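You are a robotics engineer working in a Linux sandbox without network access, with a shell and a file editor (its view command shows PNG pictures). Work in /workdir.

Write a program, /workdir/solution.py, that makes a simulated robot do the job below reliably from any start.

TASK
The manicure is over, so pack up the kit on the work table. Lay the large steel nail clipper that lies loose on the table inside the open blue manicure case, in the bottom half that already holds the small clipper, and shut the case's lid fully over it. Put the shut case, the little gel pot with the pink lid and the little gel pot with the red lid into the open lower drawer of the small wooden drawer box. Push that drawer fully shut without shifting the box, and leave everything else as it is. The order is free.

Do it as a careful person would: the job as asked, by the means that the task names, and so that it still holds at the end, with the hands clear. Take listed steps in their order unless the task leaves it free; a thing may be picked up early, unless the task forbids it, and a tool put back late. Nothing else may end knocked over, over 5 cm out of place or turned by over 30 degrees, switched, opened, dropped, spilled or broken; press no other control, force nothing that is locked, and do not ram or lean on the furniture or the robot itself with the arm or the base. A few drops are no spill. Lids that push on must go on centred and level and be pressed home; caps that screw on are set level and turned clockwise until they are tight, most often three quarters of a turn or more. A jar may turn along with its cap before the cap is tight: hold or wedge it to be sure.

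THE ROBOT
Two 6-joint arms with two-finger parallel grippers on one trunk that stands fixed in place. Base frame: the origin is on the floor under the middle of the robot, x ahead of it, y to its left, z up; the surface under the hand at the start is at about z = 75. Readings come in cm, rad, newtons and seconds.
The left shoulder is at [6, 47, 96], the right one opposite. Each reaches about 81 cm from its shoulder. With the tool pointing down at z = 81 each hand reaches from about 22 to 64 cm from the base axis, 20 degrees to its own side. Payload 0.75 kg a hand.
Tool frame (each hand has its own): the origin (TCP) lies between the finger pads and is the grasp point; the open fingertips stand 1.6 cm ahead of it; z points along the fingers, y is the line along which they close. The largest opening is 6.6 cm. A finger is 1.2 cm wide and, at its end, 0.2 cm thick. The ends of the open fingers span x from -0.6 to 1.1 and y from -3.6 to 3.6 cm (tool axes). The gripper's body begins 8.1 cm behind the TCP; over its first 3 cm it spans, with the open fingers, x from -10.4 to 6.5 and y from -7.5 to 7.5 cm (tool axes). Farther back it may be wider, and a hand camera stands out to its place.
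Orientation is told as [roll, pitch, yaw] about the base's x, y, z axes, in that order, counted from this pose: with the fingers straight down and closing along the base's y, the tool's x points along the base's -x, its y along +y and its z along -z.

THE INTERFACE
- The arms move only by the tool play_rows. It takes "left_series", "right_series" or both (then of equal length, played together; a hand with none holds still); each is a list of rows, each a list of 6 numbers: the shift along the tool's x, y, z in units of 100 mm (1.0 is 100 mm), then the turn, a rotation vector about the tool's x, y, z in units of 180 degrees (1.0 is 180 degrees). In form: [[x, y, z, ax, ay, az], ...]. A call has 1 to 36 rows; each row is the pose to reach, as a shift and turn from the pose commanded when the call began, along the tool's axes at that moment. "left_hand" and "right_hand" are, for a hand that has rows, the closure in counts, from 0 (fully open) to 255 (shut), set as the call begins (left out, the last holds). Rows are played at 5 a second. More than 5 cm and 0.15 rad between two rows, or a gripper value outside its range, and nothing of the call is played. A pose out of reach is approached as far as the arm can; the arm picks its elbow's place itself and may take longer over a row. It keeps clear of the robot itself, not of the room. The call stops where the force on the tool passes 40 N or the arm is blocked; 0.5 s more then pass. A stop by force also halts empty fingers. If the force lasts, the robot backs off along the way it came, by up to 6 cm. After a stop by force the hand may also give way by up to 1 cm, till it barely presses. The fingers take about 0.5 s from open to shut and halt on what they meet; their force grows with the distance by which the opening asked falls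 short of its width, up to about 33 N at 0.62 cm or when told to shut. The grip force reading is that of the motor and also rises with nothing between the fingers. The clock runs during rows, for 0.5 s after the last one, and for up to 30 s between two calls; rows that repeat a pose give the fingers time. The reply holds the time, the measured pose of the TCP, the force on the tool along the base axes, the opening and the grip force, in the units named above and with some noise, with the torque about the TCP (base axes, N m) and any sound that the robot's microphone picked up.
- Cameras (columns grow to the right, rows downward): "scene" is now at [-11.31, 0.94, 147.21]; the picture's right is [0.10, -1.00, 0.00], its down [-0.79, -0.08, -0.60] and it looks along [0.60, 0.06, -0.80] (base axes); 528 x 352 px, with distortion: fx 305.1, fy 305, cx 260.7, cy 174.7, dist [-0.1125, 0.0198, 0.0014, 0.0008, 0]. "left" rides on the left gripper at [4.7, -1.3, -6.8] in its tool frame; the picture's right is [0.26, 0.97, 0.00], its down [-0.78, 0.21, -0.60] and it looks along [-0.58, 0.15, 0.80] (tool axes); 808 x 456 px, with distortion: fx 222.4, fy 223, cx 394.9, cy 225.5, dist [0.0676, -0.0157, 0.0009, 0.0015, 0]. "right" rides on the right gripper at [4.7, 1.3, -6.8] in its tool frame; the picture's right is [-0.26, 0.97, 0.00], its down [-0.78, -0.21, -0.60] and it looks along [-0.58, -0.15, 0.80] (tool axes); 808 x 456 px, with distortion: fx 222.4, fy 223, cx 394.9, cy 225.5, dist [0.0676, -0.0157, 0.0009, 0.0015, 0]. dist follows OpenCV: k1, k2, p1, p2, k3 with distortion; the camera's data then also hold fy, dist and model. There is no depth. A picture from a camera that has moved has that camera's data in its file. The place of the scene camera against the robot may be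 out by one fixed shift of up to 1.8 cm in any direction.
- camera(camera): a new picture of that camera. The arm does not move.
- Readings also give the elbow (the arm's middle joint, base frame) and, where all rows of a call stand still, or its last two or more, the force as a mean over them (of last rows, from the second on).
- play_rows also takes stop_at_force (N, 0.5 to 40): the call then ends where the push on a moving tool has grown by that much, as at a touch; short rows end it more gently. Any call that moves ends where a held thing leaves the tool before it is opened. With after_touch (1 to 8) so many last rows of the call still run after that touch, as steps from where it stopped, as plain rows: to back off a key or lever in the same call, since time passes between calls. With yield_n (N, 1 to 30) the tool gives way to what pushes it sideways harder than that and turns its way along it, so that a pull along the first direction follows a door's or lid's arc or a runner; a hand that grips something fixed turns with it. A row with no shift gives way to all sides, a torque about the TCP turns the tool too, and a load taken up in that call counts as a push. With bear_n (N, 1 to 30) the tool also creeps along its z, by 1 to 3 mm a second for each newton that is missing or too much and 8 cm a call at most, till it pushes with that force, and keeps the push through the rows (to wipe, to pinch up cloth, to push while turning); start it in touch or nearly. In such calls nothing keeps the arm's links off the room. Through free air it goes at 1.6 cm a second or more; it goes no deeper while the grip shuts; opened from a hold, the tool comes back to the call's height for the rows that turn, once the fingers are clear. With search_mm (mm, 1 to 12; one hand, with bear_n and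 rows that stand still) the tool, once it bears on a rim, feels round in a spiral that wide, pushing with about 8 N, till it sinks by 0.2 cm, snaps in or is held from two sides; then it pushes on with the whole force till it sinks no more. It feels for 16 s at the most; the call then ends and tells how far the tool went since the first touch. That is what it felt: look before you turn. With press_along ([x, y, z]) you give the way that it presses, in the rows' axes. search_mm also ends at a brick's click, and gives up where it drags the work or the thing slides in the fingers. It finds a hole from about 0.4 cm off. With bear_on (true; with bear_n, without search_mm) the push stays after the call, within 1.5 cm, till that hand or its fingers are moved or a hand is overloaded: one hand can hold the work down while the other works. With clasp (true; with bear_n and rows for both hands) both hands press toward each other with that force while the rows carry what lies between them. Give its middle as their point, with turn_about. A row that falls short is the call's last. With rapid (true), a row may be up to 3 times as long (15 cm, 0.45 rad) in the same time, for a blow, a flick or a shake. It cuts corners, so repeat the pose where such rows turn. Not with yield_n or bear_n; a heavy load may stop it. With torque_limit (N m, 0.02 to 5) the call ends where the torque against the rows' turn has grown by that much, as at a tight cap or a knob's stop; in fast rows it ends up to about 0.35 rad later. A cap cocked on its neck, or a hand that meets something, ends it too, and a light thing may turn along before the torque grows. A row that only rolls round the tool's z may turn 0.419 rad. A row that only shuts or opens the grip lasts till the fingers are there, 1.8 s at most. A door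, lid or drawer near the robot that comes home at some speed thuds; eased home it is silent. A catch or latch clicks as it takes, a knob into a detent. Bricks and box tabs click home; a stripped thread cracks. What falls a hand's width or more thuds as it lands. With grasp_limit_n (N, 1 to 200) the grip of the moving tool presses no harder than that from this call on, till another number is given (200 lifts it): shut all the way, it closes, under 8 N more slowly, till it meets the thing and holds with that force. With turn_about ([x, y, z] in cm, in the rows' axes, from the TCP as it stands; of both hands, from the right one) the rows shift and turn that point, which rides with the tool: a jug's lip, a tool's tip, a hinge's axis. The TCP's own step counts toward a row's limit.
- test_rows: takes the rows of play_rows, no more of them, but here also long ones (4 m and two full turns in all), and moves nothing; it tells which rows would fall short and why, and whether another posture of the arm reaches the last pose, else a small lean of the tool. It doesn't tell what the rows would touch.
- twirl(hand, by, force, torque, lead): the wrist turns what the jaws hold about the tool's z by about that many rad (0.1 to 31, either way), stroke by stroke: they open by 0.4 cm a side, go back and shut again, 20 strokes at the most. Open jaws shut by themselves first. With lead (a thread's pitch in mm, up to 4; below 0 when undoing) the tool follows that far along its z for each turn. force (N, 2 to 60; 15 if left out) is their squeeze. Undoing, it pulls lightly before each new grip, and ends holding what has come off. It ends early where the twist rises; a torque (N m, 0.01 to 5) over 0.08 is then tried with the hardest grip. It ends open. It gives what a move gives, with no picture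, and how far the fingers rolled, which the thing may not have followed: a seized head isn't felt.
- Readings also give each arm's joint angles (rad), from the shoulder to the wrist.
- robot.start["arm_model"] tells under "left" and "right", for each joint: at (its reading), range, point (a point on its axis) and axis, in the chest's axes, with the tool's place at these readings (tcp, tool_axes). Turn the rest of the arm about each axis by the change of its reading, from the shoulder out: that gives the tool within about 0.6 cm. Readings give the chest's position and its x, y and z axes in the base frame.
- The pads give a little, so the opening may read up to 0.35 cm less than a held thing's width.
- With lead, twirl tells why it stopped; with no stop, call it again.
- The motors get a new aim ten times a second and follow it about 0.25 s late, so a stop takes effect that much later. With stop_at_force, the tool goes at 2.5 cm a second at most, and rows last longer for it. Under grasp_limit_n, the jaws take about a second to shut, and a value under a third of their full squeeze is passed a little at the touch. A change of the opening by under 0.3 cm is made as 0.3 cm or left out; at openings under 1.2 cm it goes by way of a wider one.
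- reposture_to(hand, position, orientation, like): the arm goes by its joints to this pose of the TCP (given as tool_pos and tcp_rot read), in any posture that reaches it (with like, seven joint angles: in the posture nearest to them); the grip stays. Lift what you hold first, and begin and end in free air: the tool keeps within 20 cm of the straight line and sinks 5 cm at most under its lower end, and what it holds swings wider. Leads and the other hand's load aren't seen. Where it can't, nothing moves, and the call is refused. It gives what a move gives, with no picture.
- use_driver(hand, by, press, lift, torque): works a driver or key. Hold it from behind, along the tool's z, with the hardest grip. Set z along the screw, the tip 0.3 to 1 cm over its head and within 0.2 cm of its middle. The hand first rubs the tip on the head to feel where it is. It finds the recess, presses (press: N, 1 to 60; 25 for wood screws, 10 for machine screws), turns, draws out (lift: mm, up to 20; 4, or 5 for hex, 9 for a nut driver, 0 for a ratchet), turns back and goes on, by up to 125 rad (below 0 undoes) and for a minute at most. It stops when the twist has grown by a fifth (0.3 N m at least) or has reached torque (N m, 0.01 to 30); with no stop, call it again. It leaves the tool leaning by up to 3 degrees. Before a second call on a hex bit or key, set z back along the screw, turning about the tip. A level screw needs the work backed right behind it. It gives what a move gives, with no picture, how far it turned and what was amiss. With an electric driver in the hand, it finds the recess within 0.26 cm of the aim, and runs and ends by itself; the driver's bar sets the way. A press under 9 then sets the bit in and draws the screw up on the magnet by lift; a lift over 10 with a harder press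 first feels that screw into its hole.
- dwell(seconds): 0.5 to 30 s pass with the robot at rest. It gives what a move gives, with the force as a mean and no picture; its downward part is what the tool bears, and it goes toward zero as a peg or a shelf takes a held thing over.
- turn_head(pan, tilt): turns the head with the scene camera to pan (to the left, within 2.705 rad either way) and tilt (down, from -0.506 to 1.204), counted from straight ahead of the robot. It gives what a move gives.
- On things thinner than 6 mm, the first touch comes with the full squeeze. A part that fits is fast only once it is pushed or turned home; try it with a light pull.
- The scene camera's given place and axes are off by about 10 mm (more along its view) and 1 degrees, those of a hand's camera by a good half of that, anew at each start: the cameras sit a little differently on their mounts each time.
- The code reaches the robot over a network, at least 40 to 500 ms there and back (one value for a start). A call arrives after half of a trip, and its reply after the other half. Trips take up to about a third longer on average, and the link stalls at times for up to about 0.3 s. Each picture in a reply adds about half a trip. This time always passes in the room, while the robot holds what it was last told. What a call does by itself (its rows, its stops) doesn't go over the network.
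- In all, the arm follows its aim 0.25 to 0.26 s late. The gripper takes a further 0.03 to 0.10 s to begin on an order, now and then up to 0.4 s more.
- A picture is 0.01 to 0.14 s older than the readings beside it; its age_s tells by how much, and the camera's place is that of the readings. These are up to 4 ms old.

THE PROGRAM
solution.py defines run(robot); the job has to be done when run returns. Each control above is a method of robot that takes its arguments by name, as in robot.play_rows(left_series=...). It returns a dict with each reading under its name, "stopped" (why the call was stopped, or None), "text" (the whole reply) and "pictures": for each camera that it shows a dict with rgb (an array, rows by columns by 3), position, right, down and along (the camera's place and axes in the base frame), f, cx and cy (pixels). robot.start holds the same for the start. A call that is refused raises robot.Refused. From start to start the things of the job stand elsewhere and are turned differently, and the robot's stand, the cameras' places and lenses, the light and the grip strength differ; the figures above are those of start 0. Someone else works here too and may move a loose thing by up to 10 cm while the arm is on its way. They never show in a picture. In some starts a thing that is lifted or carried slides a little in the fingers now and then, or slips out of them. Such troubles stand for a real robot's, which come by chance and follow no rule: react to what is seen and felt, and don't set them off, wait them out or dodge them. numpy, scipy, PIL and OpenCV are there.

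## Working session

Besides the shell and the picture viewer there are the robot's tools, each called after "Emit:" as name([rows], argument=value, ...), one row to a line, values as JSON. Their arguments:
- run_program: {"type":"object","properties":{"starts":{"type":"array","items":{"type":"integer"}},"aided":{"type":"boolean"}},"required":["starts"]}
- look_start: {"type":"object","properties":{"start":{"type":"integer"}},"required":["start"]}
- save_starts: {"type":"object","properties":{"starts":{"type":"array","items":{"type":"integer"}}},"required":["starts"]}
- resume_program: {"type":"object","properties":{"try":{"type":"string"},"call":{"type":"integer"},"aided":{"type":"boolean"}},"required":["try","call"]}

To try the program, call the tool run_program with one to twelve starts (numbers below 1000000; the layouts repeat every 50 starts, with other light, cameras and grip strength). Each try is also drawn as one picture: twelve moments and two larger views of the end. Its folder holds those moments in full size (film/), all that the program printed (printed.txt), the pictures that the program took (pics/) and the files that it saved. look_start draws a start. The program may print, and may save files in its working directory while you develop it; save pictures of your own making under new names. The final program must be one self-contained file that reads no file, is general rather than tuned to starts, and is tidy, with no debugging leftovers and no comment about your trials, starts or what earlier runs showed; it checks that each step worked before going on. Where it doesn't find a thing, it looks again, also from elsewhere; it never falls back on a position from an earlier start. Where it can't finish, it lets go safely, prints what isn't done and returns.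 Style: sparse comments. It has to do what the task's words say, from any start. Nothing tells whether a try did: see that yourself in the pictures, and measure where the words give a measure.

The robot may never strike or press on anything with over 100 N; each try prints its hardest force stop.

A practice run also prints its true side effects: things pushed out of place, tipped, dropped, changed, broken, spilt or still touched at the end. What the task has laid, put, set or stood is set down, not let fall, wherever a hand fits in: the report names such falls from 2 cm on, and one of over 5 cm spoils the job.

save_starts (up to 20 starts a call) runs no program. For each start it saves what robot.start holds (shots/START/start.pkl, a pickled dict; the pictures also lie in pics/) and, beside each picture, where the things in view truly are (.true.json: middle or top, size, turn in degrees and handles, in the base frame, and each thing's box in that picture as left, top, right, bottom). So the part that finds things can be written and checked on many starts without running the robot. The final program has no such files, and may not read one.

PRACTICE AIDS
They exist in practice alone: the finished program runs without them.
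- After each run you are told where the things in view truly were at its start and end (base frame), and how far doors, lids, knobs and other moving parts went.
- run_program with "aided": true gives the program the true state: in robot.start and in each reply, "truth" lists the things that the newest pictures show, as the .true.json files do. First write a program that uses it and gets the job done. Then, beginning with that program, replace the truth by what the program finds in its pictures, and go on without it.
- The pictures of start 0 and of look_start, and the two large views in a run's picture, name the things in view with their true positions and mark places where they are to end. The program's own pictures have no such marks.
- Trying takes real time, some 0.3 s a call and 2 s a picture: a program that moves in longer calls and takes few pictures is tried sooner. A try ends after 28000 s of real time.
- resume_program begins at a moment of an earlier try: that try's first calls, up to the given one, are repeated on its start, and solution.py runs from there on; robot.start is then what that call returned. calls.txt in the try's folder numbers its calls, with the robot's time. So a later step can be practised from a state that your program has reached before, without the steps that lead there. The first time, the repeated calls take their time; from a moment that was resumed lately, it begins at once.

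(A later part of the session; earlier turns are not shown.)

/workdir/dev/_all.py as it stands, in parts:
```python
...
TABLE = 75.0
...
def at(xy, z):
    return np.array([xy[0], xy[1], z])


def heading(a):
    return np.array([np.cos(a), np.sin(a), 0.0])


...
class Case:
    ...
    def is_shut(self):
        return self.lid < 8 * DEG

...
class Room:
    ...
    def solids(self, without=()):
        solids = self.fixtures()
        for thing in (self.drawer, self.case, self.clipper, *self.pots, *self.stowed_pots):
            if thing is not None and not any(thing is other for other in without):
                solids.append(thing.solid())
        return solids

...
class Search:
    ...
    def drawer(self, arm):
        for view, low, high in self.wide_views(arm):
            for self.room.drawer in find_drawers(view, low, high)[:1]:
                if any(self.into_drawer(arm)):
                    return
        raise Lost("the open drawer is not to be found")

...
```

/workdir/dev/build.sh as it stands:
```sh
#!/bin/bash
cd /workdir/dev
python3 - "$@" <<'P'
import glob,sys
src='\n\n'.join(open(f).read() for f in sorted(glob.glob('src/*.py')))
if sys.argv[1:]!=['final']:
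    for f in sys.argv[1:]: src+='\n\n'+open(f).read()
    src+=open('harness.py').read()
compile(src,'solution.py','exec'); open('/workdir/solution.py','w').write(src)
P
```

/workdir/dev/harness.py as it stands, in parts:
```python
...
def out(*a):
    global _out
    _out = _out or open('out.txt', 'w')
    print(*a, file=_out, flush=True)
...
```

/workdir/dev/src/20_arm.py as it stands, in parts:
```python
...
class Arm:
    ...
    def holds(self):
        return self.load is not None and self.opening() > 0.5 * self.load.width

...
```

```bash
cd /workdir/dev; cat t41.py | head -30; python3 t41.py 028 2>&1 | tail -15; cat src/40_case.py src/50_small.py
```

```text
import glob,pickle,numpy as np
N=('large nail clipper','manicure case','pink gel pot','red gel pot'); cnt=0
for d in sorted(glob.glob('/workdir/runs/0[12]*')):
    try: L=pickle.load(open(d+'/log.pkl','rb'))
    except Exception: continue
    if 'truth' not in L[0]: continue
    last={}; done=set(); cnt+=1
    for i,x in enumerate(L):
        st=x if 'clock' in x else x.get('state',{})
        for t in x.get('truth',[]):
            n=t['name']
            if n not in N or n in done: continue
            c=np.array(t['centre'])
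            if n in last and np.linalg.norm(c-last[n])>1:
                done.add(n)
                if abs(c[2]-last[n][2])<0.3: print(d[-12:],n,i,last[n],c,[st.get(h+'_tool_pos') for h in ('left','right')])
            last.setdefault(n,c)
print(cnt)
/020_start27 manicure case 22 [49.3 -4.3 75.7] [ 45.  -11.4  75.6] [[28.03, 38.38, 98.31], [45.01, -14.8, 81.1]]
/022_start28 manicure case 59 [41.  15.1 77.2] [52.3 15.1 77.2] [[42.22, 19.42, 80.57], [30.35, -42.01, 98.33]]
/022_start28 pink gel pot 59 [36.7 23.7 77.6] [48.  23.7 77.6] [[42.22, 19.42, 80.57], [30.35, -42.01, 98.33]]
s/024_start2 manicure case 108 [45.8 15.6 77.1] [56.8 15.6 77.1] [[46.79, 19.06, 80.0], [30.35, -42.03, 98.29]]
s/026_start1 manicure case 23 [44.8 10.7 77.1] [45.9 10.7 76.9] [[46.06, 23.68, 82.21], [30.32, -42.01, 98.35]]
s/026_start1 red gel pot 23 [46.1 23.7 77.9] [47.1 23.7 77.8] [[46.06, 23.68, 82.21], [30.32, -42.01, 98.35]]
s/027_start1 manicure case 23 [44.8 10.7 77.1] [45.9 10.7 76.9] [[46.17, 23.7, 82.21], [30.32, -42.04, 98.33]]
s/027_start1 red gel pot 23 [46.1 23.7 77.9] [47.1 23.7 77.8] [[46.17, 23.7, 82.21], [30.32, -42.04, 98.33]]
028_start120 manicure case 37 [43.7 -2.9 75.7] [ 43.5 -11.   75.8] [[28.15, 38.26, 98.42], [42.11, -13.82, 81.28]]
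028_start122 manicure case 22 [ 50.2 -11.5  75.7] [ 41.9 -11.6  75.7] [[28.01, 38.19, 98.2], [44.15, -14.36, 81.25]]
028_start124 manicure case 22 [48.4 -5.8 75.7] [ 41.8 -16.4  75.7] [[28.11, 38.31, 98.61], [44.61, -14.0, 81.34]]
028_start131 manicure case 18 [53.2 -6.  75.7] [ 42.9 -12.   75.9] [[27.93, 38.19, 98.0], [40.02, -13.69, 81.85]]
028_start132 manicure case 22 [ 48.2 -14.   75.7] [ 44.2 -16.3  75.7] [[27.96, 38.29, 98.42], [47.66, -15.85, 81.15]]
028_start141 manicure case 22 [ 50.8 -16.4  75.7] [ 50.6 -24.4  75.8] [[27.98, 38.31, 98.3], [48.01, -26.46, 81.51]]
85
CASE_HALF = np.array([5.25, 3.0])
HINGE = np.array([0.0, 3.1, 0.0])


def rounded_outline(half_x, half_y, radius, spacing):
    """Points and outward normals round a rectangle with round corners."""
    points, normals = [], []
    for k, (sx, sy) in enumerate(((1, 1), (-1, 1), (-1, -1), (1, -1))):
        corner = np.array([sx * (half_x - radius), sy * (half_y - radius), 0.0])
        for a in np.linspace(0, np.pi / 2, max(2, round(1.57 * radius / spacing)), endpoint=False) + k * np.pi / 2:
            points.append(corner + radius * heading(a))
            normals.append(heading(a))
        n, length = heading((k + 1) * np.pi / 2), 2 * ((half_x, half_y)[k % 2] - radius)
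        for s in np.linspace(0, length, max(1, round(length / spacing)), endpoint=False):
            points.append(corner + radius * n + s * np.cross(UP, n))
            normals.append(n)
    return np.array(points), np.array(normals)


RIM, RIM_NORMALS = rounded_outline(5.05, 2.81, 1.15, 0.35)
LINING = np.array([[x, y, 0.0] for x in (-3.8, -1.3, 1.3, 3.8) for y in (-1.7, 0.0, 1.7)])


@dataclass(eq=False)
class Case:
    """Its frame lies in the joint between the halves, with y toward the hinge."""
    xy: np.ndarray
    yaw: float
    lid: float = 92 * DEG
    rock: float = 3.6 * DEG
    floor: float = TABLE
    score: float = 0.0

    def axes(self):
        return rot_z(self.yaw) @ rot_x(-self.rock)

    def origin(self):
        return at(self.xy, self.floor + 1.0 + 2.8 * abs(np.sin(self.rock)))

    def world(self, points):
        return np.asarray(points) @ self.axes().T + self.origin()

    def local(self, points):
        return (points - self.origin()) @ self.axes()

    def on_lid(self, points):
        return (np.asarray(points) - HINGE) @ rot_x(-self.lid).T + HINGE

    def is_shut(self):
        return self.lid < 8 * DEG

    def covers(self, xy):
        return bool((np.abs(self.local(at(xy, self.floor + 1))[:2]) < CASE_HALF).all())

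    def place(self, grip):
        """A pose given in the case's frame, with the case taken as level."""
        return self.world(grip[0]), rot_z(self.yaw) @ grip[1]

    def solid(self):
        lid = self.on_lid(grid([-5.25, 5.25], [-3, 3], [0, 1.1]))
        return Solid(self.origin(), self.yaw, np.array([[[-5.25, -3.5, -1], [5.25, 3.3, 0]], [at(lid.min(0), -1), lid.max(0)]]))

    def rims(self):
        along = np.cross(UP, RIM_NORMALS)
        points = np.vstack([RIM - 0.2 * UP, self.on_lid(RIM + 0.15 * UP)])
        return self.world(points), np.vstack([along, along @ rot_x(-self.lid).T]) @ self.axes().T

    def rims_in_sight(self, eye):
        """Which rim points neither the lid hides nor the hinge blurs."""
        Q = rot_x(-self.lid)
        e, p = (self.local(eye) - HINGE) @ Q + HINGE, (RIM - 0.2 * UP - HINGE) @ Q + HINGE
        bottom, lid = (RIM[:, 1] < 2.6) | (np.abs(RIM[:, 0]) > 3.2), RIM[:, 1] < 1.6
        for z in (0.0, 0.9):
            share = (z - e[2]) / (p[:, 2] - e[2] + 1e-9)
            cut = e + (p - e) * share[:, None]
            bottom &= ~((share > 0) & (share < 1) & (np.abs(cut[:, :2]) < CASE_HALF + 0.1).all(1))
        if e[2] > -2:
            facing = (unit(e - RIM) * RIM_NORMALS).sum(1)
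            lid &= facing > (0.85 if e[2] > 1 else 0.3)
        return np.r_[bottom, lid]


def metal_image(view):
    return np.minimum(view.smooth.min(2) / view.table_colour()[0], 0.85)


def fit_open_case(view, guess, metal=None):
    """Refine a case by its bright rims. Gives it and the lean and height that the view lacks."""
    metal = metal_image(view) if metal is None else metal
    start = np.r_[guess.xy, guess.yaw, guess.lid, guess.rock, 0, 0, 0]
    spread = np.r_[5, 5, 1, 8 * DEG, 1.2 * DEG, view.spread]
    x = start.copy()
    for reach in (0.6, 0.4, 0.3, 0.25):
        case, seen = Case(x[:2], *x[2:5]), view.fixed(x[5:])
        points, tangents = case.rims()
        use = case.rims_in_sight(seen.t) & seen.shows(points, 0.1)
        if use.sum() < 25:
            return Case(x[:2], *x[2:5]), x[5:]
        uv, normals = seen.normals(points[use], tangents[use])
        scale = seen.scale(points[use])
        offset, height = find_ridges(metal, uv, normals, np.maximum(0.38 * scale, 2.2), reach * np.median(scale) + 0.7)

        def pixels(x):
            return view.fixed(x[5:]).project(Case(x[:2], *x[2:5]).rims()[0][use])

        x, good = align(pixels, x, start, spread / 2, uv, normals, offset, (height - 0.08) / 0.15, 0.3 + 0.03 * scale)
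    return Case(x[:2], *x[2:5], score=good / (use.sum() + 20)), x[5:]


def find_open_case(view, near, radius, lid=92 * DEG):
    """Search round a place for the open case."""
    metal = metal_image(view)
    pixels = view.scale(at(near, TABLE + 1))
    ridge = cv2.GaussianBlur(metal, (0, 0), 0.2 * pixels) - cv2.GaussianBlur(metal, (0, 0), 0.7 * pixels)
    ridge = np.clip(ridge / 0.1, -0.5, 1)
    dark = np.clip((0.55 - view.smooth[..., 0] / view.table_colour()[0]) / 0.15, -1, 1)
    shifts = np.mgrid[-radius:radius + 0.01:0.33, -radius:radius + 0.01:0.33, 0:1].reshape(3, -1).T
    centres = at(near, TABLE + 1) + shifts
    shifts = shifts[(cv2.blur(dark, (int(2 * pixels) + 1,) * 2) > -0.5)[tuple(clipped(view, centres).T[::-1])]]
    if not len(shifts):
        return Case(np.array(near[:2]), 0.0), np.zeros(3)
    ranked = []
    for yaw in np.arange(-np.pi, np.pi, 6 * DEG):
        case = Case(np.array(near[:2]), yaw, lid)
        rims = case.rims()[0][case.rims_in_sight(view.t)][::3]
        lining = case.world(np.vstack([LINING - 0.6 * UP, case.on_lid(LINING + 0.7 * UP)]))
        score = sample(ridge, view.project(rims + shifts[:, None])).sum(1)
        score += 0.6 * sample(dark, view.project(lining + shifts[:, None])).sum(1)
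        ranked.append((score.max(), yaw, near[:2] + shifts[score.argmax(), :2]))
    picks = []
    for _, yaw, xy in sorted(ranked, key=lambda r: -r[0]):
        if len(picks) < 3 and all(abs(wrap(yaw - p.yaw)) > 20 * DEG for p in picks):
            picks.append(Case(xy, yaw, lid))
    return max((fit_open_case(view, p, metal) for p in picks), key=lambda r: r[0].score)


def clipped(view, points):
    return np.clip(view.project(points), 0, np.array(view.rgb.shape[1::-1]) - 1).astype(int)


SHELL, SHELL_NORMALS = rounded_outline(*CASE_HALF, 1.35, 0.3)
SHELL_PROFILE = np.array([[0.12, -0.8], [0.0, -0.35], [0.0, 0.35], [0.12, 0.8], [0.3, 1.0]])


def wood_image(view):
    wood = view.table_colour()
    return (view.smooth[..., 0] - view.smooth[..., 2]) / (wood[0] - wood[2])


def shut_outline(case, eye):
    """The shut case's silhouette from eye, in its own frame, leaving out hinge and clasp."""
    edge = SHELL[:, None] - SHELL_NORMALS[:, None] * SHELL_PROFILE[:, :1] + UP * SHELL_PROFILE[:, 1:]
    sight = edge - case.local(eye)
    outward = (sight * SHELL_NORMALS[:, None]).sum(-1) / -sight[..., 2]
    points = edge[np.arange(len(edge)), outward.argmax(1)]
    hinge = (SHELL[:, 1] > 2.5) & (np.abs(SHELL[:, 0]) < 3.3)
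    clasp = (SHELL[:, 1] < -2.5) & (np.abs(SHELL[:, 0]) < 1.0)
    return points[~hinge & ~clasp], np.cross(UP, SHELL_NORMALS)[~hinge & ~clasp]


def fit_shut_case(view, guess):
    wood = wood_image(view)
    start = np.r_[guess.xy, guess.yaw, 0, 0, 0]
    spread = np.r_[5, 5, 1, view.spread]
    x = start.copy()

    def make(x):
        return replace(guess, xy=x[:2], yaw=x[2])

    for reach in (0.7, 0.4, 0.25, 0.2):
        case, seen = make(x), view.fixed(x[3:])
        local, tangents = shut_outline(case, seen.t)
        use = seen.shows(case.world(local), 0.15)
        if use.sum() < 15:
            return replace(case, score=0.0), x[3:]
        points = case.world(local[use])
        uv, normals = seen.normals(points, tangents[use] @ case.axes().T)
        normals *= np.sign(((seen.project(case.world(1.1 * local[use] * [1, 1, 1 / 1.1])) - uv) * normals).sum(1))[:, None]
        scale = seen.scale(points)
        offset, size = find_steps(wood, uv, normals, np.ceil(reach * np.median(scale)))

        def pixels(x):
            return view.fixed(x[3:]).project(make(x).world(local[use]))

        x, good = align(pixels, x, start, spread / 2, uv, normals, offset, (size - 0.04) / 0.1, 0.3 + 0.04 * scale)
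    return replace(make(x), score=good / (use.sum() + 8)), x[3:]
class TopView:
    """A picture laid out flat on a level, x along the columns and y along the rows."""

    def __init__(self, view, low, high, z, cell):
        self.low, self.cell = np.array(low[:2], float), cell
        x, y = np.meshgrid(np.arange(low[0], high[0], cell), np.arange(low[1], high[1], cell))
        self.points = np.stack([x, y, np.full_like(x, z)], -1)
        uv = view.project(self.points).astype(np.float32)
        self.rgb = cv2.remap(view.smooth, uv[..., 0], uv[..., 1], cv2.INTER_LINEAR, borderMode=cv2.BORDER_REPLICATE)
        self.valid = view.shows(self.points, 0.1)

    def kernel(self, size):
        return cv2.getStructuringElement(cv2.MORPH_ELLIPSE, (int(size / self.cell) | 1,) * 2)

    def blobs(self, mask, smallest, largest):
        count, labels, stats, _ = cv2.connectedComponentsWithStats(mask.astype(np.uint8))
        return [labels == i for i in range(1, count) if smallest < stats[i, cv2.CC_STAT_AREA] * self.cell ** 2 < largest]

    def around(self, blob, gap, width):
        blob = blob.astype(np.uint8)
        return cv2.dilate(blob, self.kernel(2 * (gap + width))) > cv2.dilate(blob, self.kernel(2 * gap))


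def warmth(rgb):
    """High for wood, near zero for steel, black and white."""
    return (rgb[..., 0] - rgb[..., 2]) / (rgb.sum(-1) + 12)


CLIPPER_BLOCK = np.array([[[-2.6, -0.65, 0.0], [2.6, 0.65, 0.7]]])


@dataclass(eq=False)
class Clipper:
    xy: np.ndarray
    yaw: float = 0.0
    score: float = 0.0

    def solid(self):
        return Solid(at(self.xy, TABLE), self.yaw, CLIPPER_BLOCK)


def find_clippers(view, low, high):
    """Steel things of the large clipper's shape on the bare table, the likeliest first."""
    pixels = view.scale(at((low + high) / 2, TABLE))
    top = TopView(view, low - 5, high + 5, TABLE + 0.35, float(np.clip(0.6 / pixels, 0.06, 0.15)))
    warm, wood = warmth(top.rgb), view.table_colour()
    ground = cv2.morphologyEx(cv2.GaussianBlur(warm, (0, 0), 0.12 / top.cell), cv2.MORPH_CLOSE, top.kernel(2.6))
    steel = (warm < 0.62 * ground) & (ground > 0.3 * warmth(wood)) & top.valid
    found = []
    for blob in top.blobs(cv2.morphologyEx(steel.astype(np.uint8), cv2.MORPH_CLOSE, top.kernel(0.3)), 2.0, 13.0):
        points = top.points[blob][:, :2]
        centre = points.mean(0)
        variances, axes = np.linalg.eigh(np.cov(points.T))
        width, length = np.sqrt(12 * variances)
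        along = (points - centre) @ axes[:, 1]
        ends = np.percentile(along, [1, 99])
        axis = axes[:, 1] * (1 if ends.sum() < 0 else -1)
        ring = top.around(blob, 0.35, 0.4)
        bare = np.mean((warm[ring] > 0.7 * ground[ring]) & (ground[ring] > 0.3 * warmth(wood)) & top.valid[ring])
        shine = np.percentile(top.rgb[blob].min(-1), 75) / wood[0]
        fault = ((length - 5.0) / 0.8) ** 2 + ((width - 1.15) / (0.3 + 0.6 / pixels)) ** 2 + ((1 - bare) / 0.25) ** 2
        fault += (max(0.0, 0.5 - shine) / 0.12) ** 2
        middle = centre + axes[:, 1] * ends.mean()
        found.append(Clipper(middle, np.arctan2(axis[1], axis[0]), np.exp(-fault / 4)))
    return sorted(found, key=lambda c: -c.score)


def find_dark_patches(view, low, high):
    """Middles and long axes of dark patches of about the case's size that lie on wood."""
    top = TopView(view, low - 8, high + 8, TABLE + 1.5, 0.25)
    wood = view.table_colour()
    dark = ((warmth(top.rgb) < 0.4 * warmth(wood)) | (top.rgb[..., 0] < 0.3 * wood[0])) & top.valid
    found = []
    for blob in top.blobs(cv2.morphologyEx(dark.astype(np.uint8), cv2.MORPH_OPEN, top.kernel(2.2)), 25, 200):
        points = top.points[blob][:, :2]
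        if np.median(top.rgb[blob].max(-1)) < 0.85 * wood[0]:
            axis = np.linalg.eigh(np.cov(points.T))[1][:, 1]
            found.append((points.mean(0), np.arctan2(axis[1], axis[0])))
    return found


def find_shut_case(view, near, radius, floor):
    """Search round a case's last place for a dark patch of its shape. Keeps the hinge on the likelier side."""
    top = TopView(view, near.xy - radius - 7, near.xy + radius + 7, floor + 1.6, 0.2)
    dark = np.clip((0.45 - warmth(top.rgb) / warmth(view.table_colour())) / 0.2, -1, 1) * top.valid
    offsets = grid(*[np.arange(-35, 36) * top.cell] * 2)[:, ::-1]
    allowed = np.linalg.norm(top.points[..., :2] - near.xy, axis=-1) <= radius
    options = []
    for yaw in near.yaw + np.arange(-90, 90, 5) * DEG:
        beyond = np.abs(offsets @ rot_z(yaw)[:2, :2]) - CASE_HALF + 1.35
        depth = np.linalg.norm(np.maximum(beyond, 0), axis=1) - 1.35
        shape = np.where(depth < 0, 1.0, -1.5 * (depth < 1.0)).reshape(71, 71)
        match = np.where(allowed, cv2.filter2D(dark.astype(np.float32), -1, shape, borderType=cv2.BORDER_CONSTANT), -np.inf)
        options.append((-match.max(), top.points.reshape(-1, 3)[match.argmax(), :2], yaw))
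    _, xy, yaw = least(options)
    return fit_shut_case(view, Case(xy, yaw, 0.0, 0.0, floor))


def clipper_in_case(view, case):
    """The large clipper if it shows in the bottom half, with a score that tells if it lies flat and clear of the rim."""
    cell = 0.1
    x, y = np.meshgrid(np.arange(-4.55, 4.6, cell), np.arange(-2.35, 0.65, cell))
    points = case.world(np.stack([x, y, np.full_like(x, -0.35)], -1))
    steel = sample(view.smooth[..., 1], view.project(points)) > 0.75 * view.table_colour()[1]
    steel &= view.shows(points) & (np.hypot(np.maximum(np.abs(x) - 3.7, 0), np.maximum(-y - 1.5, 0)) < 0.85)
    steel = cv2.morphologyEx(steel.astype(np.uint8), cv2.MORPH_CLOSE, np.ones((3, 5)))
    count, labels, stats, _ = cv2.connectedComponentsWithStats(cv2.morphologyEx(steel, cv2.MORPH_OPEN, np.ones((4, 4))))
    if count < 2 or stats[1:, cv2.CC_STAT_AREA].max() * cell ** 2 < 2.0:
        return None
    blob = labels == 1 + stats[1:, cv2.CC_STAT_AREA].argmax()
    flat = np.column_stack([x[blob], y[blob]])
    axis = np.linalg.eigh(np.cov(flat.T))[1][:, 1]
    along = flat @ axis
    middle = flat.mean(0) + axis * ((along.min() + along.max()) / 2 - along.mean())
    tips = middle + np.outer([-2.5, 2.5], axis)
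    inside = (np.abs(tips[:, 0]) < 4.6).all() and (tips[:, 1] > -2.3).all() and (tips[:, 1] < 0.5).all()
    return Clipper(case.world(at(middle, 0.0))[:2], case.yaw + np.arctan2(axis[1], axis[0]), float(inside))
```

```bash
cd /workdir/dev; cat > x7.py <<'E'
import random as _random
_count = {}
def _mislead(name, room_ok=lambda s, xy: True):
    f = getattr(Search, name)
    def g(self, arm):
        thing = f(self, arm)
        key = name + str(isinstance(thing, Case) and thing.is_shut())
        if _count.get(key, 0) < 1 and _random.random() < 0.6 and not self.room.drawer.holds(thing.xy):
            for _ in range(50):
                xy = thing.xy + _random.uniform(3, 10) * heading(_random.uniform(0, 6.3))[:2]
                gap = self.room.gap(at(xy, TABLE + 1)[None], self.room.solids(without=(thing,)))
                if gap > (6.5 if name == 'case' else 3.5) and xy[0] > self.room.edge + 4 and np.linalg.norm(xy - arm.shoulder[:2]) < 56:
                    out('>> MISLEAD-' + name, thing.xy, xy); thing.xy = xy; _count[key] = 1
                    break
        return thing
    setattr(Search, name, g)
for _n in ('case', 'clipper', 'pot'): _mislead(_n)
E
./build.sh x7.py
```

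```text
(no output)
```

Emit:
run_program(starts=[143,145,146,147,110,117], aided=true)

```text
start 143: the program ran to its end; ended at 370 s after 172 calls; force stops 0; side effects: none; picture: runs/029_start143/film.png
truly, at the start (base frame, cm): large nail clipper middle [25.5, -22.2, 75.1], turned -10.0 degrees; manicure case middle [33.0, -3.4, 75.7], turned -177.0 degrees; blue manicure case lid middle [33.3, -7.5, 79.1], turned to 92.3 degrees (shut 0.0, open 180.0); inside of the drawer box lower drawer top [44.8, 15.0, 76.6], turned -90.0 degrees; pink gel pot middle [37.0, 37.0, 76.0], turned -90.0 degrees; red gel pot middle [27.0, 35.0, 76.0], turned -90.0 degrees; drawer box lower drawer middle [44.5, 15.0, 77.8], slid to 14.0 (shut 0.0, open 14.5); lid middle [54.5, 37.5, 79.8], turned -70.0 degrees; body butter jar middle [54.5, 37.5, 77.5], turned -70.0 degrees; silver ring middle [47.1, 38.1, 75.2], turned -90.0 degrees; pink gel pot lid middle [37.0, 37.0, 76.9], turned -90.0 degrees; gold ring middle [46.0, 40.7, 75.2], turned -90.0 degrees; soak bowl middle [52.5, 51.5, 78.4], turned -90.0 degrees; drawer box upper drawer middle [58.5, 15.0, 84.4], slid to 0.0 (shut 0.0, open 14.5); bath thermometer middle [61.5, 44.5, 75.6], turned -90.0 degrees; red gel pot lid middle [27.0, 35.0, 76.9], turned -90.0 degrees
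truly, at the end (base frame, cm): drawer box lower drawer middle [58.5, 15.0, 77.8], slid to 0.0 (shut 0.0, open 14.5); gold ring middle [46.0, 40.7, 75.2], turned -90.0 degrees; gel brush middle [47.3, -45.0, 75.4], turned -86.0 degrees; silver ring middle [47.1, 38.1, 75.2], turned -90.0 degrees; lid middle [54.5, 37.5, 79.8], turned -70.0 degrees; dial middle [56.0, -45.0, 79.8], turned to 0.0 degrees (shut 0.0, open 355.0); practice nail on a white stand middle [40.0, -63.0, 76.6], turned -90.0 degrees; night light switch middle [33.6, -70.0, 81.4], turned to -10.0 degrees (shut -10.0, open 10.0); body butter jar middle [54.5, 37.5, 77.5], turned -70.0 degrees; kitchen timer middle [56.0, -45.0, 76.7], turned -90.0 degrees; soak bowl middle [52.5, 51.5, 78.4], turned -90.0 degrees; blue gel pot lid middle [56.5, -34.9, 76.9], turned -76.0 degrees; night light middle [33.2, -70.0, 77.3], turned -90.0 degrees; blue gel pot middle [56.5, -34.9, 76.0], turned -76.0 degrees; practice nail on a black stand middle [40.0, -68.0, 76.6], turned -90.0 degrees; trinket dish middle [51.0, -61.5, 76.2], turned -90.0 degrees
truly, parts that move: blue manicure case lid turns from 0 (shut) to 180 (open) degrees: 92.3 at the start, -0 to 94.1 on the way, 1 at the end; drawer box lower drawer slides from 0 (shut) to 145 (open) mm: 140 at the start, -0 to 140.2 on the way, 0 at the end; drawer box upper drawer slides from 0 (shut) to 145 (open) mm: 0 at the start, 0 to 0 on the way, 0 at the end; blue case clasp button slides from 0 (shut) to 2 (open) mm: -0 at the start, -0 to -0 on the way, -0 at the end; blue set small nail clipper lever turns from 0 (shut) to 174 (open) degrees: -0 at the start, -0 to -0 on the way, -0 at the end; blue set small nail clipper jaw turns from 0 (shut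) to 2 (open) degrees: -0 at the start, -0 to -0 on the way, -0 at the end; blue set small clipper elastic slides from 0 (shut) to 6 (open) mm: 2.4 at the start, 2.4 to 2.4 on the way, 2.4 at the end; blue set large clipper elastic slides from 0 (shut) to 6 (open) mm: -0 at the start, -0 to 2.1 on the way, 2 at the end
Trying again: the pot is not where it was.

start 145: the program ran to its end; ended at 242 s after 158 calls; force stops 0; side effects: none; picture: runs/029_start145/film.png
truly, at the start (base frame, cm): large nail clipper middle [59.3, -19.5, 75.1], turned 128.0 degrees; manicure case middle [33.2, -10.4, 75.7], turned -131.0 degrees; blue manicure case lid middle [36.4, -13.1, 79.1], turned to 92.3 degrees (shut 0.0, open 180.0); inside of the drawer box lower drawer top [54.8, 15.0, 76.6], turned -90.0 degrees; pink gel pot middle [47.0, 37.0, 76.0], turned -90.0 degrees; red gel pot middle [37.0, 35.0, 76.0], turned -90.0 degrees; drawer box lower drawer middle [54.5, 15.0, 77.8], slid to 14.0 (shut 0.0, open 14.5); blue set file elastic middle [36.2, -12.7, 77.5], slid to -0.0 (shut 0.0, open 0.6); blue set small nail clipper lever middle [34.9, -10.5, 75.8], turned to -0.0 degrees (shut 0.0, open 174.0); blue set small clipper elastic middle [35.2, -10.1, 75.7], slid to 0.24 (shut 0.0, open 0.6); blue set small nail clipper jaw middle [34.9, -10.4, 75.7], turned to -0.0 degrees (shut 0.0, open 2.0); small nail clipper middle [35.3, -10.0, 75.5], turned -131.0 degrees; blue set spare elastic middle [34.2, -9.3, 75.5], slid to -0.0 (shut 0.0, open 0.6); blue set large clipper elastic middle [33.1, -8.4, 75.6], slid to -0.0 (shut 0.0, open 0.6); blue case clasp button middle [30.8, -8.3, 76.2], slid to -0.0 (shut 0.0, open 0.2); pink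 gel pot lid middle [47.0, 37.0, 76.9], turned -90.0 degrees
truly, at the end (base frame, cm): large nail clipper middle [31.1, -10.9, 75.6], turned 48.0 degrees; manicure case middle [33.3, -10.3, 75.7], turned -131.0 degrees; blue manicure case lid middle [38.1, -14.4, 75.4], turned to 177.2 degrees (shut 0.0, open 180.0); inside of the drawer box lower drawer top [54.8, 15.0, 76.6], turned -90.0 degrees; pink gel pot middle [47.0, 37.0, 76.0], turned -90.0 degrees; red gel pot middle [37.0, 35.0, 76.0], turned -90.0 degrees; drawer box lower drawer middle [54.5, 15.0, 77.8], slid to 14.0 (shut 0.0, open 14.5); red gel pot lid middle [37.0, 35.0, 76.9], turned -90.0 degrees; pink gel pot lid middle [47.0, 37.0, 76.9], turned -90.0 degrees; gel brush middle [57.3, -45.1, 75.4], turned -86.0 degrees; blue set pusher elastic middle [39.6, -15.5, 75.6], slid to -0.0 (shut 0.0, open 0.6); gold ring middle [56.0, 40.7, 75.2], turned -90.0 degrees; practice nail on a white stand middle [50.0, -63.0, 76.6], turned -90.0 degrees; blue set ear pick elastic middle [38.8, -14.8, 75.6], slid to -0.0 (shut 0.0, open 0.6); blue set tweezers elastic middle [38.0, -14.1, 75.6], slid to -0.0 (shut 0.0, open 0.6); night light middle [43.2, -70.0, 77.3], turned -90.0 degrees
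truly, parts that move: blue manicure case lid turns from 0 (shut) to 180 (open) degrees: 92.3 at the start, 61.5 to 177.2 on the way, 177.2 at the end; drawer box lower drawer slides from 0 (shut) to 145 (open) mm: 140 at the start, 140 to 140 on the way, 140 at the end; blue set file elastic slides from 0 (shut) to 6 (open) mm: -0 at the start, -0 to -0 on the way, -0 at the end; blue set small nail clipper lever turns from 0 (shut) to 174 (open) degrees: -0 at the start, -0 to -0 on the way, -0 at the end; blue set small clipper elastic slides from 0 (shut) to 6 (open) mm: 2.4 at the start, 2.4 to 2.4 on the way, 2.4 at the end; blue set small nail clipper jaw turns from 0 (shut) to 2 (open) degrees: -0 at the start, -0 to -0 on the way, -0 at the end; blue set spare elastic slides from 0 (shut) to 6 (open) mm: -0 at the start, -0 to -0 on the way, -0 at the end; blue set large clipper elastic slides from 0 (shut) to 6 (open) mm: -0 at the start, -0 to 2.1 on the way, 0.4 at the end
Trying again: the clipper was missed.
Trying again: the case is not where it was.
Trying again: the clipper is not where it was.
Not done: packing and shutting the case, putting the case into the drawer, putting the pots into the drawer, shutting the drawer (the large clipper is not to be found within the right hand's reach).

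start 146: the program ran to its end; ended at 314 s after 191 calls; force stops 0; side effects: none; picture: runs/029_start146/film.png
truly, at the start (base frame, cm): large nail clipper middle [24.3, -17.5, 75.1], turned 163.0 degrees; manicure case middle [42.5, -24.4, 75.7], turned 15.0 degrees; blue manicure case lid middle [41.4, -20.4, 79.1], turned to 92.3 degrees (shut 0.0, open 180.0); inside of the drawer box lower drawer top [39.8, 15.0, 76.6], turned -90.0 degrees; pink gel pot middle [32.0, 37.0, 76.0], turned -90.0 degrees; red gel pot middle [22.0, 35.0, 76.0], turned -90.0 degrees; drawer box lower drawer middle [39.5, 15.0, 77.8], slid to 14.0 (shut 0.0, open 14.5); drawer box upper drawer middle [53.5, 15.0, 84.4], slid to 0.0 (shut 0.0, open 14.5); blue set large nail clipper lever middle [23.7, -17.3, 75.4], turned to -0.0 degrees (shut 0.0, open 174.0); blue set large nail clipper jaw middle [23.8, -17.4, 75.3], turned to -0.0 degrees (shut 0.0, open 2.0); blue set large clipper elastic middle [41.4, -26.1, 75.6], slid to -0.0 (shut 0.0, open 0.6); small drawer box middle [56.0, 15.0, 82.1], turned -90.0 degrees; ear pick middle [54.5, -10.0, 75.1], turned -105.0 degrees; pink gel pot lid middle [32.0, 37.0, 76.9], turned -90.0 degrees; red gel pot lid middle [22.0, 35.0, 76.9], turned -90.0 degrees; thirty second key middle [64.5, -7.3, 83.8], slid to -0.0 (shut 0.0, open 0.2)
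truly, at the end (base frame, cm): drawer box lower drawer middle [53.5, 15.0, 77.8], slid to 0.0 (shut 0.0, open 14.5); gold ring middle [41.0, 40.7, 75.2], turned -90.0 degrees; silver ring middle [42.1, 38.1, 75.2], turned -90.0 degrees; gel brush middle [42.3, -45.0, 75.4], turned -86.0 degrees; lid middle [49.5, 37.5, 79.8], turned -70.0 degrees; dial middle [51.0, -45.0, 79.8], turned to 0.0 degrees (shut 0.0, open 355.0); body butter jar middle [49.5, 37.5, 77.5], turned -70.0 degrees; kitchen timer middle [51.0, -45.0, 76.7], turned -90.0 degrees; soak bowl middle [47.5, 51.5, 78.4], turned -90.0 degrees; practice nail on a white stand middle [35.0, -63.0, 76.6], turned -90.0 degrees; blue gel pot lid middle [51.5, -34.9, 76.9], turned -76.0 degrees; blue gel pot middle [51.5, -34.9, 76.0], turned -76.0 degrees; night light switch middle [28.6, -70.0, 81.4], turned to -10.0 degrees (shut -10.0, open 10.0); brush pot middle [54.5, -53.5, 79.9], turned -90.0 degrees; trinket dish middle [46.0, -61.5, 76.2], turned -90.0 degrees; night light middle [28.2, -70.0, 77.3], turned -90.0 degrees
truly, parts that move: blue manicure case lid turns from 0 (shut) to 180 (open) degrees: 92.3 at the start, -0 to 94.9 on the way, 1 at the end; drawer box lower drawer slides from 0 (shut) to 145 (open) mm: 140 at the start, -0 to 140 on the way, 0 at the end; drawer box upper drawer slides from 0 (shut) to 145 (open) mm: 0 at the start, 0 to 0 on the way, 0 at the end; blue set large nail clipper lever turns from 0 (shut) to 174 (open) degrees: -0 at the start, -0 to -0 on the way, -0 at the end; blue set large nail clipper jaw turns from 0 (shut) to 2 (open) degrees: -0 at the start, -0 to -0 on the way, -0 at the end; blue set large clipper elastic slides from 0 (shut) to 6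 (open) mm: -0 at the start, -0 to 2.1 on the way, 2 at the end; thirty second key slides from 0 (shut) to 2 (open) mm: -0 at the start, -0 to -0 on the way, -0 at the end; dial turns from 0 (shut) to 355 (open) degrees: 0 at the start, 0 to 0 on the way, 0 at the end
Trying again: the clipper is not where it was.
Trying again: the case is not where it was.

start 147: the program ran to its end; ended at 338 s after 187 calls; force stops 0; side effects: none; picture: runs/029_start147/film.png
truly, at the start (base frame, cm): large nail clipper middle [29.3, -32.6, 75.1], turned -58.0 degrees; manicure case middle [51.4, -21.6, 75.7], turned 28.0 degrees; blue manicure case lid middle [49.5, -17.9, 79.1], turned to 92.3 degrees (shut 0.0, open 180.0); inside of the drawer box lower drawer top [44.8, 10.0, 76.6], turned -90.0 degrees; pink gel pot middle [37.0, 32.0, 76.0], turned -90.0 degrees; red gel pot middle [27.0, 30.0, 76.0], turned -90.0 degrees; drawer box lower drawer middle [44.5, 10.0, 77.8], slid to 14.0 (shut 0.0, open 14.5); blue set small clipper elastic middle [49.6, -21.1, 75.7], slid to 0.24 (shut 0.0, open 0.6); blue set spare elastic middle [50.2, -22.3, 75.5], slid to -0.0 (shut 0.0, open 0.6); blue set large clipper elastic middle [50.8, -23.5, 75.6], slid to -0.0 (shut 0.0, open 0.6); blue set large nail clipper lever middle [29.6, -33.1, 75.4], turned to -0.0 degrees (shut 0.0, open 174.0); blue set large nail clipper jaw middle [29.6, -33.0, 75.3], turned to -0.0 degrees (shut 0.0, open 2.0); drawer box upper drawer middle [58.5, 10.0, 84.4], slid to 0.0 (shut 0.0, open 14.5); ear pick middle [59.5, -15.0, 75.1], turned -106.0 degrees; red gel pot lid middle [27.0, 30.0, 76.9], turned -90.0 degrees; pink gel pot lid middle [37.0, 32.0,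 76.9], turned -90.0 degrees
truly, at the end (base frame, cm): drawer box lower drawer middle [58.4, 10.0, 77.8], slid to 0.07 (shut 0.0, open 14.5); gold ring middle [46.0, 35.7, 75.2], turned -90.0 degrees; silver ring middle [47.1, 33.1, 75.2], turned -90.0 degrees; gel brush middle [47.3, -50.1, 75.4], turned -86.0 degrees; lid middle [54.5, 32.5, 79.8], turned -70.0 degrees; soak bowl middle [52.5, 46.5, 78.4], turned -90.0 degrees; dial middle [56.0, -50.0, 79.8], turned to 0.0 degrees (shut 0.0, open 355.0); body butter jar middle [54.5, 32.5, 77.5], turned -70.0 degrees; blue gel pot lid middle [56.5, -39.9, 76.9], turned -76.0 degrees; kitchen timer middle [56.0, -50.0, 76.7], turned -90.0 degrees; blue gel pot middle [56.5, -39.9, 76.0], turned -76.0 degrees; practice nail on a white stand middle [40.0, -68.0, 76.6], turned -90.0 degrees; night light switch middle [33.5, -75.0, 81.4], turned to -10.0 degrees (shut -10.0, open 10.0); brush pot middle [59.5, -58.5, 79.9], turned -90.0 degrees; night light middle [33.2, -75.0, 77.3], turned -90.0 degrees; kettle switch middle [63.8, -46.8, 78.8], turned to 0.0 degrees (shut 0.0, open 14.0)
truly, parts that move: blue manicure case lid turns from 0 (shut) to 180 (open) degrees: 92.3 at the start, -0 to 93.7 on the way, 1 at the end; drawer box lower drawer slides from 0 (shut) to 145 (open) mm: 140 at the start, 0.7 to 140 on the way, 0.7 at the end; blue set small clipper elastic slides from 0 (shut) to 6 (open) mm: 2.4 at the start, 2.4 to 2.4 on the way, 2.4 at the end; blue set spare elastic slides from 0 (shut) to 6 (open) mm: -0 at the start, -0 to -0 on the way, -0 at the end; blue set large clipper elastic slides from 0 (shut) to 6 (open) mm: -0 at the start, -0 to 2.1 on the way, 2 at the end; blue set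 large nail clipper lever turns from 0 (shut) to 174 (open) degrees: -0 at the start, -0 to -0 on the way, -0 at the end; blue set large nail clipper jaw turns from 0 (shut) to 2 (open) degrees: -0 at the start, -0 to -0 on the way, -0 at the end; drawer box upper drawer slides from 0 (shut) to 145 (open) mm: 0 at the start, 0 to 0 on the way, 0 at the end
Trying again: the case is not where it was.

start 110: the program ran to its end; ended at 390 s after 197 calls; force stops 0; side effects: none; picture: runs/029_start110/film.png
truly, at the start (base frame, cm): large nail clipper middle [34.2, -26.0, 75.1], turned -20.0 degrees; manicure case middle [47.7, -21.1, 75.7], turned -79.0 degrees; blue manicure case lid middle [51.8, -20.3, 79.1], turned to 92.3 degrees (shut 0.0, open 180.0); inside of the drawer box lower drawer top [44.8, 10.0, 76.6], turned -90.0 degrees; pink gel pot middle [37.0, 32.0, 76.0], turned -90.0 degrees; red gel pot middle [27.0, 30.0, 76.0], turned -90.0 degrees; drawer box lower drawer middle [44.5, 10.0, 77.8], slid to 14.0 (shut 0.0, open 14.5); blue set pusher elastic middle [51.8, -20.1, 81.0], slid to -0.0 (shut 0.0, open 0.6); blue set ear pick elastic middle [51.6, -20.1, 79.9], slid to -0.0 (shut 0.0, open 0.6); blue case clasp button middle [44.6, -21.7, 76.2], slid to -0.0 (shut 0.0, open 0.2); blue set tweezers elastic middle [51.6, -20.2, 78.8], slid to -0.0 (shut 0.0, open 0.6); blue set large clipper elastic middle [46.1, -19.9, 75.6], slid to -0.0 (shut 0.0, open 0.6); blue set large nail clipper lever middle [34.8, -26.2, 75.4], turned to -0.0 degrees (shut 0.0, open 174.0); blue set file elastic middle [51.4, -20.2, 77.5], slid to -0.0 (shut 0.0, open 0.6); blue set large nail clipper jaw middle [34.7, -26.2,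 75.3], turned to -0.0 degrees (shut 0.0, open 2.0); blue set spare elastic middle [47.5, -19.7, 75.5], slid to -0.0 (shut 0.0, open 0.6)
truly, at the end (base frame, cm): drawer box lower drawer middle [58.5, 10.0, 77.8], slid to 0.0 (shut 0.0, open 14.5); gold ring middle [46.0, 35.7, 75.2], turned -90.0 degrees; silver ring middle [47.1, 33.1, 75.2], turned -90.0 degrees; gel brush middle [47.3, -50.1, 75.4], turned -86.0 degrees; lid middle [54.5, 32.5, 79.8], turned -70.0 degrees; soak bowl middle [52.5, 46.5, 78.4], turned -90.0 degrees; dial middle [56.0, -50.0, 79.8], turned to 0.0 degrees (shut 0.0, open 355.0); body butter jar middle [54.5, 32.5, 77.5], turned -70.0 degrees; blue gel pot lid middle [56.5, -39.9, 76.9], turned -76.0 degrees; kitchen timer middle [56.0, -50.0, 76.7], turned -90.0 degrees; blue gel pot middle [56.5, -39.9, 76.0], turned -76.0 degrees; practice nail on a white stand middle [40.0, -68.0, 76.6], turned -90.0 degrees; night light switch middle [33.5, -75.0, 81.4], turned to -10.0 degrees (shut -10.0, open 10.0); brush pot middle [59.5, -58.5, 79.9], turned -90.0 degrees; night light middle [33.2, -75.0, 77.3], turned -90.0 degrees; kettle switch middle [63.8, -46.8, 78.8], turned to 0.0 degrees (shut 0.0, open 14.0)
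truly, parts that move: blue manicure case lid turns from 0 (shut) to 180 (open) degrees: 92.3 at the start, -0 to 92.3 on the way, 1 at the end; drawer box lower drawer slides from 0 (shut) to 145 (open) mm: 140 at the start, 0 to 140 on the way, 0 at the end; blue set pusher elastic slides from 0 (shut) to 6 (open) mm: -0 at the start, -0 to -0 on the way, -0 at the end; blue set ear pick elastic slides from 0 (shut) to 6 (open) mm: -0 at the start, -0 to -0 on the way, -0 at the end; blue case clasp button slides from 0 (shut) to 2 (open) mm: -0 at the start, -0 to -0 on the way, -0 at the end; blue set tweezers elastic slides from 0 (shut) to 6 (open) mm: -0 at the start, -0 to -0 on the way, -0 at the end; blue set large clipper elastic slides from 0 (shut) to 6 (open) mm: -0 at the start, -0 to 2.1 on the way, 2 at the end; blue set large nail clipper lever turns from 0 (shut) to 174 (open) degrees: -0 at the start, -0 to -0 on the way, -0 at the end
Trying again: the pot is not where it was.

start 117: the program ran to its end; ended at 444 s after 220 calls; force stops 1, the hardest at 40 N; side effects: none; picture: runs/029_start117/film.png
truly, at the start (base frame, cm): large nail clipper middle [30.5, -42.1, 75.1], turned -39.0 degrees; manicure case middle [30.8, -18.1, 75.7], turned 164.0 degrees; blue manicure case lid middle [29.6, -22.1, 79.1], turned to 92.3 degrees (shut 0.0, open 180.0); inside of the drawer box lower drawer top [39.8, 15.0, 76.6], turned -90.0 degrees; pink gel pot middle [32.0, 37.0, 76.0], turned -90.0 degrees; red gel pot middle [22.0, 35.0, 76.0], turned -90.0 degrees; drawer box lower drawer middle [39.5, 15.0, 77.8], slid to 14.0 (shut 0.0, open 14.5); blue set ear pick elastic middle [29.8, -22.0, 79.9], slid to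 -0.0 (shut 0.0, open 0.6); blue set tweezers elastic middle [29.9, -21.9, 78.8], slid to -0.0 (shut 0.0, open 0.6); blue case clasp button middle [31.6, -15.0, 76.2], slid to -0.0 (shut 0.0, open 0.2); blue set file elastic middle [29.9, -21.8, 77.5], slid to -0.0 (shut 0.0, open 0.6); blue set large clipper elastic middle [32.5, -17.1, 75.6], slid to -0.0 (shut 0.0, open 0.6); blue set small nail clipper lever middle [31.4, -19.6, 75.8], turned to -0.0 degrees (shut 0.0, open 174.0); blue set spare elastic middle [32.2, -18.5, 75.5], slid to -0.0 (shut 0.0, open 0.6); blue set small nail clipper jaw middle [31.5, -19.7, 75.7], turned to -0.0 degrees (shut 0.0, open 2.0); blue set small clipper elastic middle [31.8, -19.8, 75.7], slid to 0.24 (shut 0.0, open 0.6)
truly, at the end (base frame, cm): drawer box lower drawer middle [53.5, 15.0, 77.8], slid to 0.0 (shut 0.0, open 14.5); gold ring middle [41.0, 40.7, 75.2], turned -90.0 degrees; silver ring middle [42.1, 38.1, 75.2], turned -90.0 degrees; gel brush middle [42.3, -45.0, 75.4], turned -86.0 degrees; lid middle [49.5, 37.5, 79.8], turned -70.0 degrees; dial middle [51.0, -45.0, 79.8], turned to 0.0 degrees (shut 0.0, open 355.0); body butter jar middle [49.5, 37.5, 77.5], turned -70.0 degrees; soak bowl middle [47.5, 51.5, 78.4], turned -90.0 degrees; kitchen timer middle [51.0, -45.0, 76.7], turned -90.0 degrees; blue gel pot lid middle [51.5, -34.9, 76.9], turned -76.0 degrees; practice nail on a white stand middle [35.0, -63.0, 76.6], turned -90.0 degrees; blue gel pot middle [51.5, -34.9, 76.0], turned -76.0 degrees; night light switch middle [28.6, -70.0, 81.4], turned to -10.0 degrees (shut -10.0, open 10.0); brush pot middle [54.5, -53.5, 79.9], turned -90.0 degrees; trinket dish middle [46.0, -61.5, 76.2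], turned -90.0 degrees; kettle switch middle [58.8, -41.7, 78.8], turned to 0.0 degrees (shut 0.0, open 14.0)
truly, parts that move: blue manicure case lid turns from 0 (shut) to 180 (open) degrees: 92.3 at the start, -0 to 94.1 on the way, 1 at the end; drawer box lower drawer slides from 0 (shut) to 145 (open) mm: 140 at the start, -0 to 140 on the way, 0 at the end; blue set ear pick elastic slides from 0 (shut) to 6 (open) mm: -0 at the start, -0 to -0 on the way, -0 at the end; blue set tweezers elastic slides from 0 (shut) to 6 (open) mm: -0 at the start, -0 to -0 on the way, -0 at the end; blue case clasp button slides from 0 (shut) to 2 (open) mm: -0 at the start, -0 to -0 on the way, -0 at the end; blue set file elastic slides from 0 (shut) to 6 (open) mm: -0 at the start, -0 to -0 on the way, -0 at the end; blue set large clipper elastic slides from 0 (shut) to 6 (open) mm: -0 at the start, -0 to 2 on the way, 1.4 at the end; blue set small nail clipper lever turns from 0 (shut) to 174 (open) degrees: -0 at the start, -0 to -0 on the way, -0 at the end
Trying again: the clipper was missed.
Trying again: the left hand does not get to its place.
Trying again: the pot is not where it was.
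```

```bash
cd /workdir/dev; python3 rep.py 029_start145 029_start117 | cut -c1-600; grep -v "^      T icure" ../runs/029_start145/out.txt | cut -c1-150 | awk '/^1[0-9] /{p=1} /^4[0-9] /{p=0} p' | head -60
```

```text
029_start145 MISLEAD-case@12 clip@12 !!the clipper was missed letgo@30 clip@44 !!the case is not where it was letgo@68 MISLEAD-clipper@82 clip@82 !!the clipper is not where it was letgo@84 clip@91 lid@121 press@124 letgo@157
    low: case@36:None case@40:0.54 case@66:0.58 case@68:0.54 clipper@84:None case@108:0.47 case@121:0.51 clipper@139:None clipper@143:None clipper@157:None
    printed: Trying again: the clipper was missed. | Trying again: the case is not where it was. | Trying again: the clipper is not where it was. | Not done: packing and shutting the case, putting the case into the drawer, putting the pots into the drawer, shutting the drawer (the large clipper is not to be found within the right hand's reach).
    end: out 14.0 box shift 0.0 0.0 manicure [-28.7 -25.3] z75.7 t2 pink [-15.  22.] z76.0 t0 red [-25.  20.] z76.0 t0 lid 177.2 clip-case [75.6 48.   2. ]
029_start117 MISLEAD-case@12 clip@12 !!the clipper was missed letgo@28 clip@38 lid@70 press@73 hand@81 take@81 set@87 MISLEAD-case@103 take@105 !!the left hand does not get to its place letgo@108 [110:stopped in row 2 (left hand): the force on the tool passed its limit a] take@115 set@123 pot@140 MISLEAD-pot@144 !!the pot is not where it was letgo@146 pot@149 pot@172 pot@196 front 3.20/0.79 front 0.00/0.80 letgo@219
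    low: pot@146:None drawer@163:0.31
    printed: Trying again: the clipper was missed. | Trying again: the left hand does not get to its place. | Trying again: the pot is not where it was.
    end: out -0.0 box shift 0.0 0.0 manicure [-7.5 -4.6] z77.1 t0 pink [-9.8  3.5] z77.6 t0 red [-5.6  5.6] z77.6 t0 lid 1.0 clip-case [ 75.7 -16.    5. ]
10 play l 13 16.4 [28.29, 38.1, 98.39] [-1 -1  0] F [12 -6  1] op 6.6
11 play r 14 19.8 [32.55, -8.81, 87.48] [ 0  1 51] F [-10 -16  -1] op 6.6
12 camera right
  = sight_case R[ 0.47  0.88 -0.16] Case([ 33.09 -10.17] yaw -133.4 lid 93 fl 75.0 s 0.83)
>> MISLEAD-case [ 33.09 -10.17] [ 36.86 -16.22]
  = clipper_in_case Clipper([ 36.6  -16.03] yaw 41 s 1.00)
>> lay_clipper . Case([ 36.86 -16.22] yaw -133.4 lid 93 fl 75.0 s 0.83) Clipper([ 36.6  -16.03] yaw 41 s 1.00)
13 play r 7 22.4 [37.15, -15.76, 81.11] [ 0 -1 41] F [3 4 5] op 2.59
      T manicure case [33.2, -10.4, 75.7] -131.0 3
14 play r 2 23.4 [37.14, -15.61, 79.05] [ 0 -1 41] F [4 3 6] op 2.59
      T manicure case [33.2, -10.4, 75.6] -131.0 2
15 play r 2 24.3 [37.12, -15.46, 78.12] [ 0 -1 42] F [3 1 7] op 2.59
      T manicure case [33.2, -10.4, 75.6] -131.0 1
16 play r 1 25.1 [37.23, -15.4, 77.82] [ 0 -1 41] F [-11 -10   5] op 2.59
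      T manicure case [33.2, -10.4, 75.6] -131.0 2
17 play r 2 26.1 [37.23, -15.49, 77.37] [-1 -1 41] F [4 3 6] op 2.59
      T manicure case [33.2, -10.4, 75.6] -131.0 1
18 play r 1 26.9 [37.2, -15.42, 77.14] [ 0 -1 42] F [-11 -11   5] op 2.59
      T manicure case [33.2, -10.3, 75.5] -131.0 1
19 play r 2 27.8 [37.25, -15.43, 76.78] [ 0 -1 41] F [-12 -10   5] op 2.59
      T manicure case [33.2, -10.4, 75.6] -131.0 1
20 play r 2 28.8 [37.21, -15.47, 76.53] [ 0 -1 41] F [3 2 9] op 2.62
21 play r 2 29.8 [37.24, -15.45, 76.52] [ 0 -1 41] F [-14 -15  16] op 2.59
      T manicure case [33.2, -10.3, 75.6] -131.0 1
  = touch_down R[ 0.47  0.88 -0.16] -0.65
22 play r 4 31.2 [37.11, -15.44, 77.85] [ 0 -1 42] F [ -1  -1 -10] op 2.59
      T manicure case [33.2, -10.4, 75.7] -131.0 3
23 play r 2 32.1 [37.0, -15.47, 77.29] [ 0 -1 41] F [3 4 6] op 2.59
      T manicure case [33.2, -10.4, 75.6] -131.0 2
24 play r 1 32.9 [36.99, -15.52, 77.04] [ 0 -1 42] F [-12 -10   4] op 2.59
25 play r 1 33.7 [37.19, -15.42, 76.83] [ 0 -1 41] F [-11 -10   6] op 2.59
26 play r 1 34.5 [37.23, -15.39, 76.78] [-1 -1 41] F [-12 -12   4] op 2.59
27 play r 1 35.2 [37.09, -15.51, 76.56] [ 0 -1 42] F [4 3 6] op 2.59
      T manicure case [33.2, -10.4, 75.6] -131.0 1
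28 play r 4 36.8 [37.1, -15.55, 76.52] [ 0 -1 42] F [3 3 7] op 1.8
      T manicure case [33.2, -10.4, 75.7] -131.0 3
29 play r 1 37.6 [37.1, -15.55, 76.52] [ 0 -1 42] F [-5 -3 10] op 1.8
30 play r 4 39.2 [37.54, -15.99, 76.52] [-1 -1 41] F [ 1 -5 10] op 0.0
!! lay_clipper Trouble('the clipper was missed')
>> let_go .
31 play r 4 40.8 [37.25, -15.71, 76.5] [-1 -1 41] F [ 5  3 13] op 1.2
32 play r 3 42.0 [37.45, -16.02, 77.6] [-1 -1 41] F [ -2  -1 -10] op 1.2
33 play r 7 43.9 [37.55, -15.92, 84.12] [-1 -1 41] F [ -2  -2 -10] op 1.2
34 play r 3 45.1 [37.62, -15.95, 86.28] [-1 -1 41] F [ -1  -1 -10] op 1.2
35 play r 3 46.3 [37.27, -15.8, 87.77] [ 0 -1 47] F [ 2  0 -9] op 6.58
36 camera right
  = fit_shut_case (Case([ 33.31 -12.96] yaw -92.6 lid 0 fl 75.0 s 0.10), [-0.  0. -0.])
  = sight_case R[ 0.47  0.88 -0.16] None
37 play r 12 51.0 [30.28, -41.96, 99.18] [ 0 -2  0] F [13  4  0] op 6.58
38 camera scene
39 play r 14 55.4 [32.53, -8.53, 87.61] [-1 -1 51] F [-11 -15  -1] op 6.58
```

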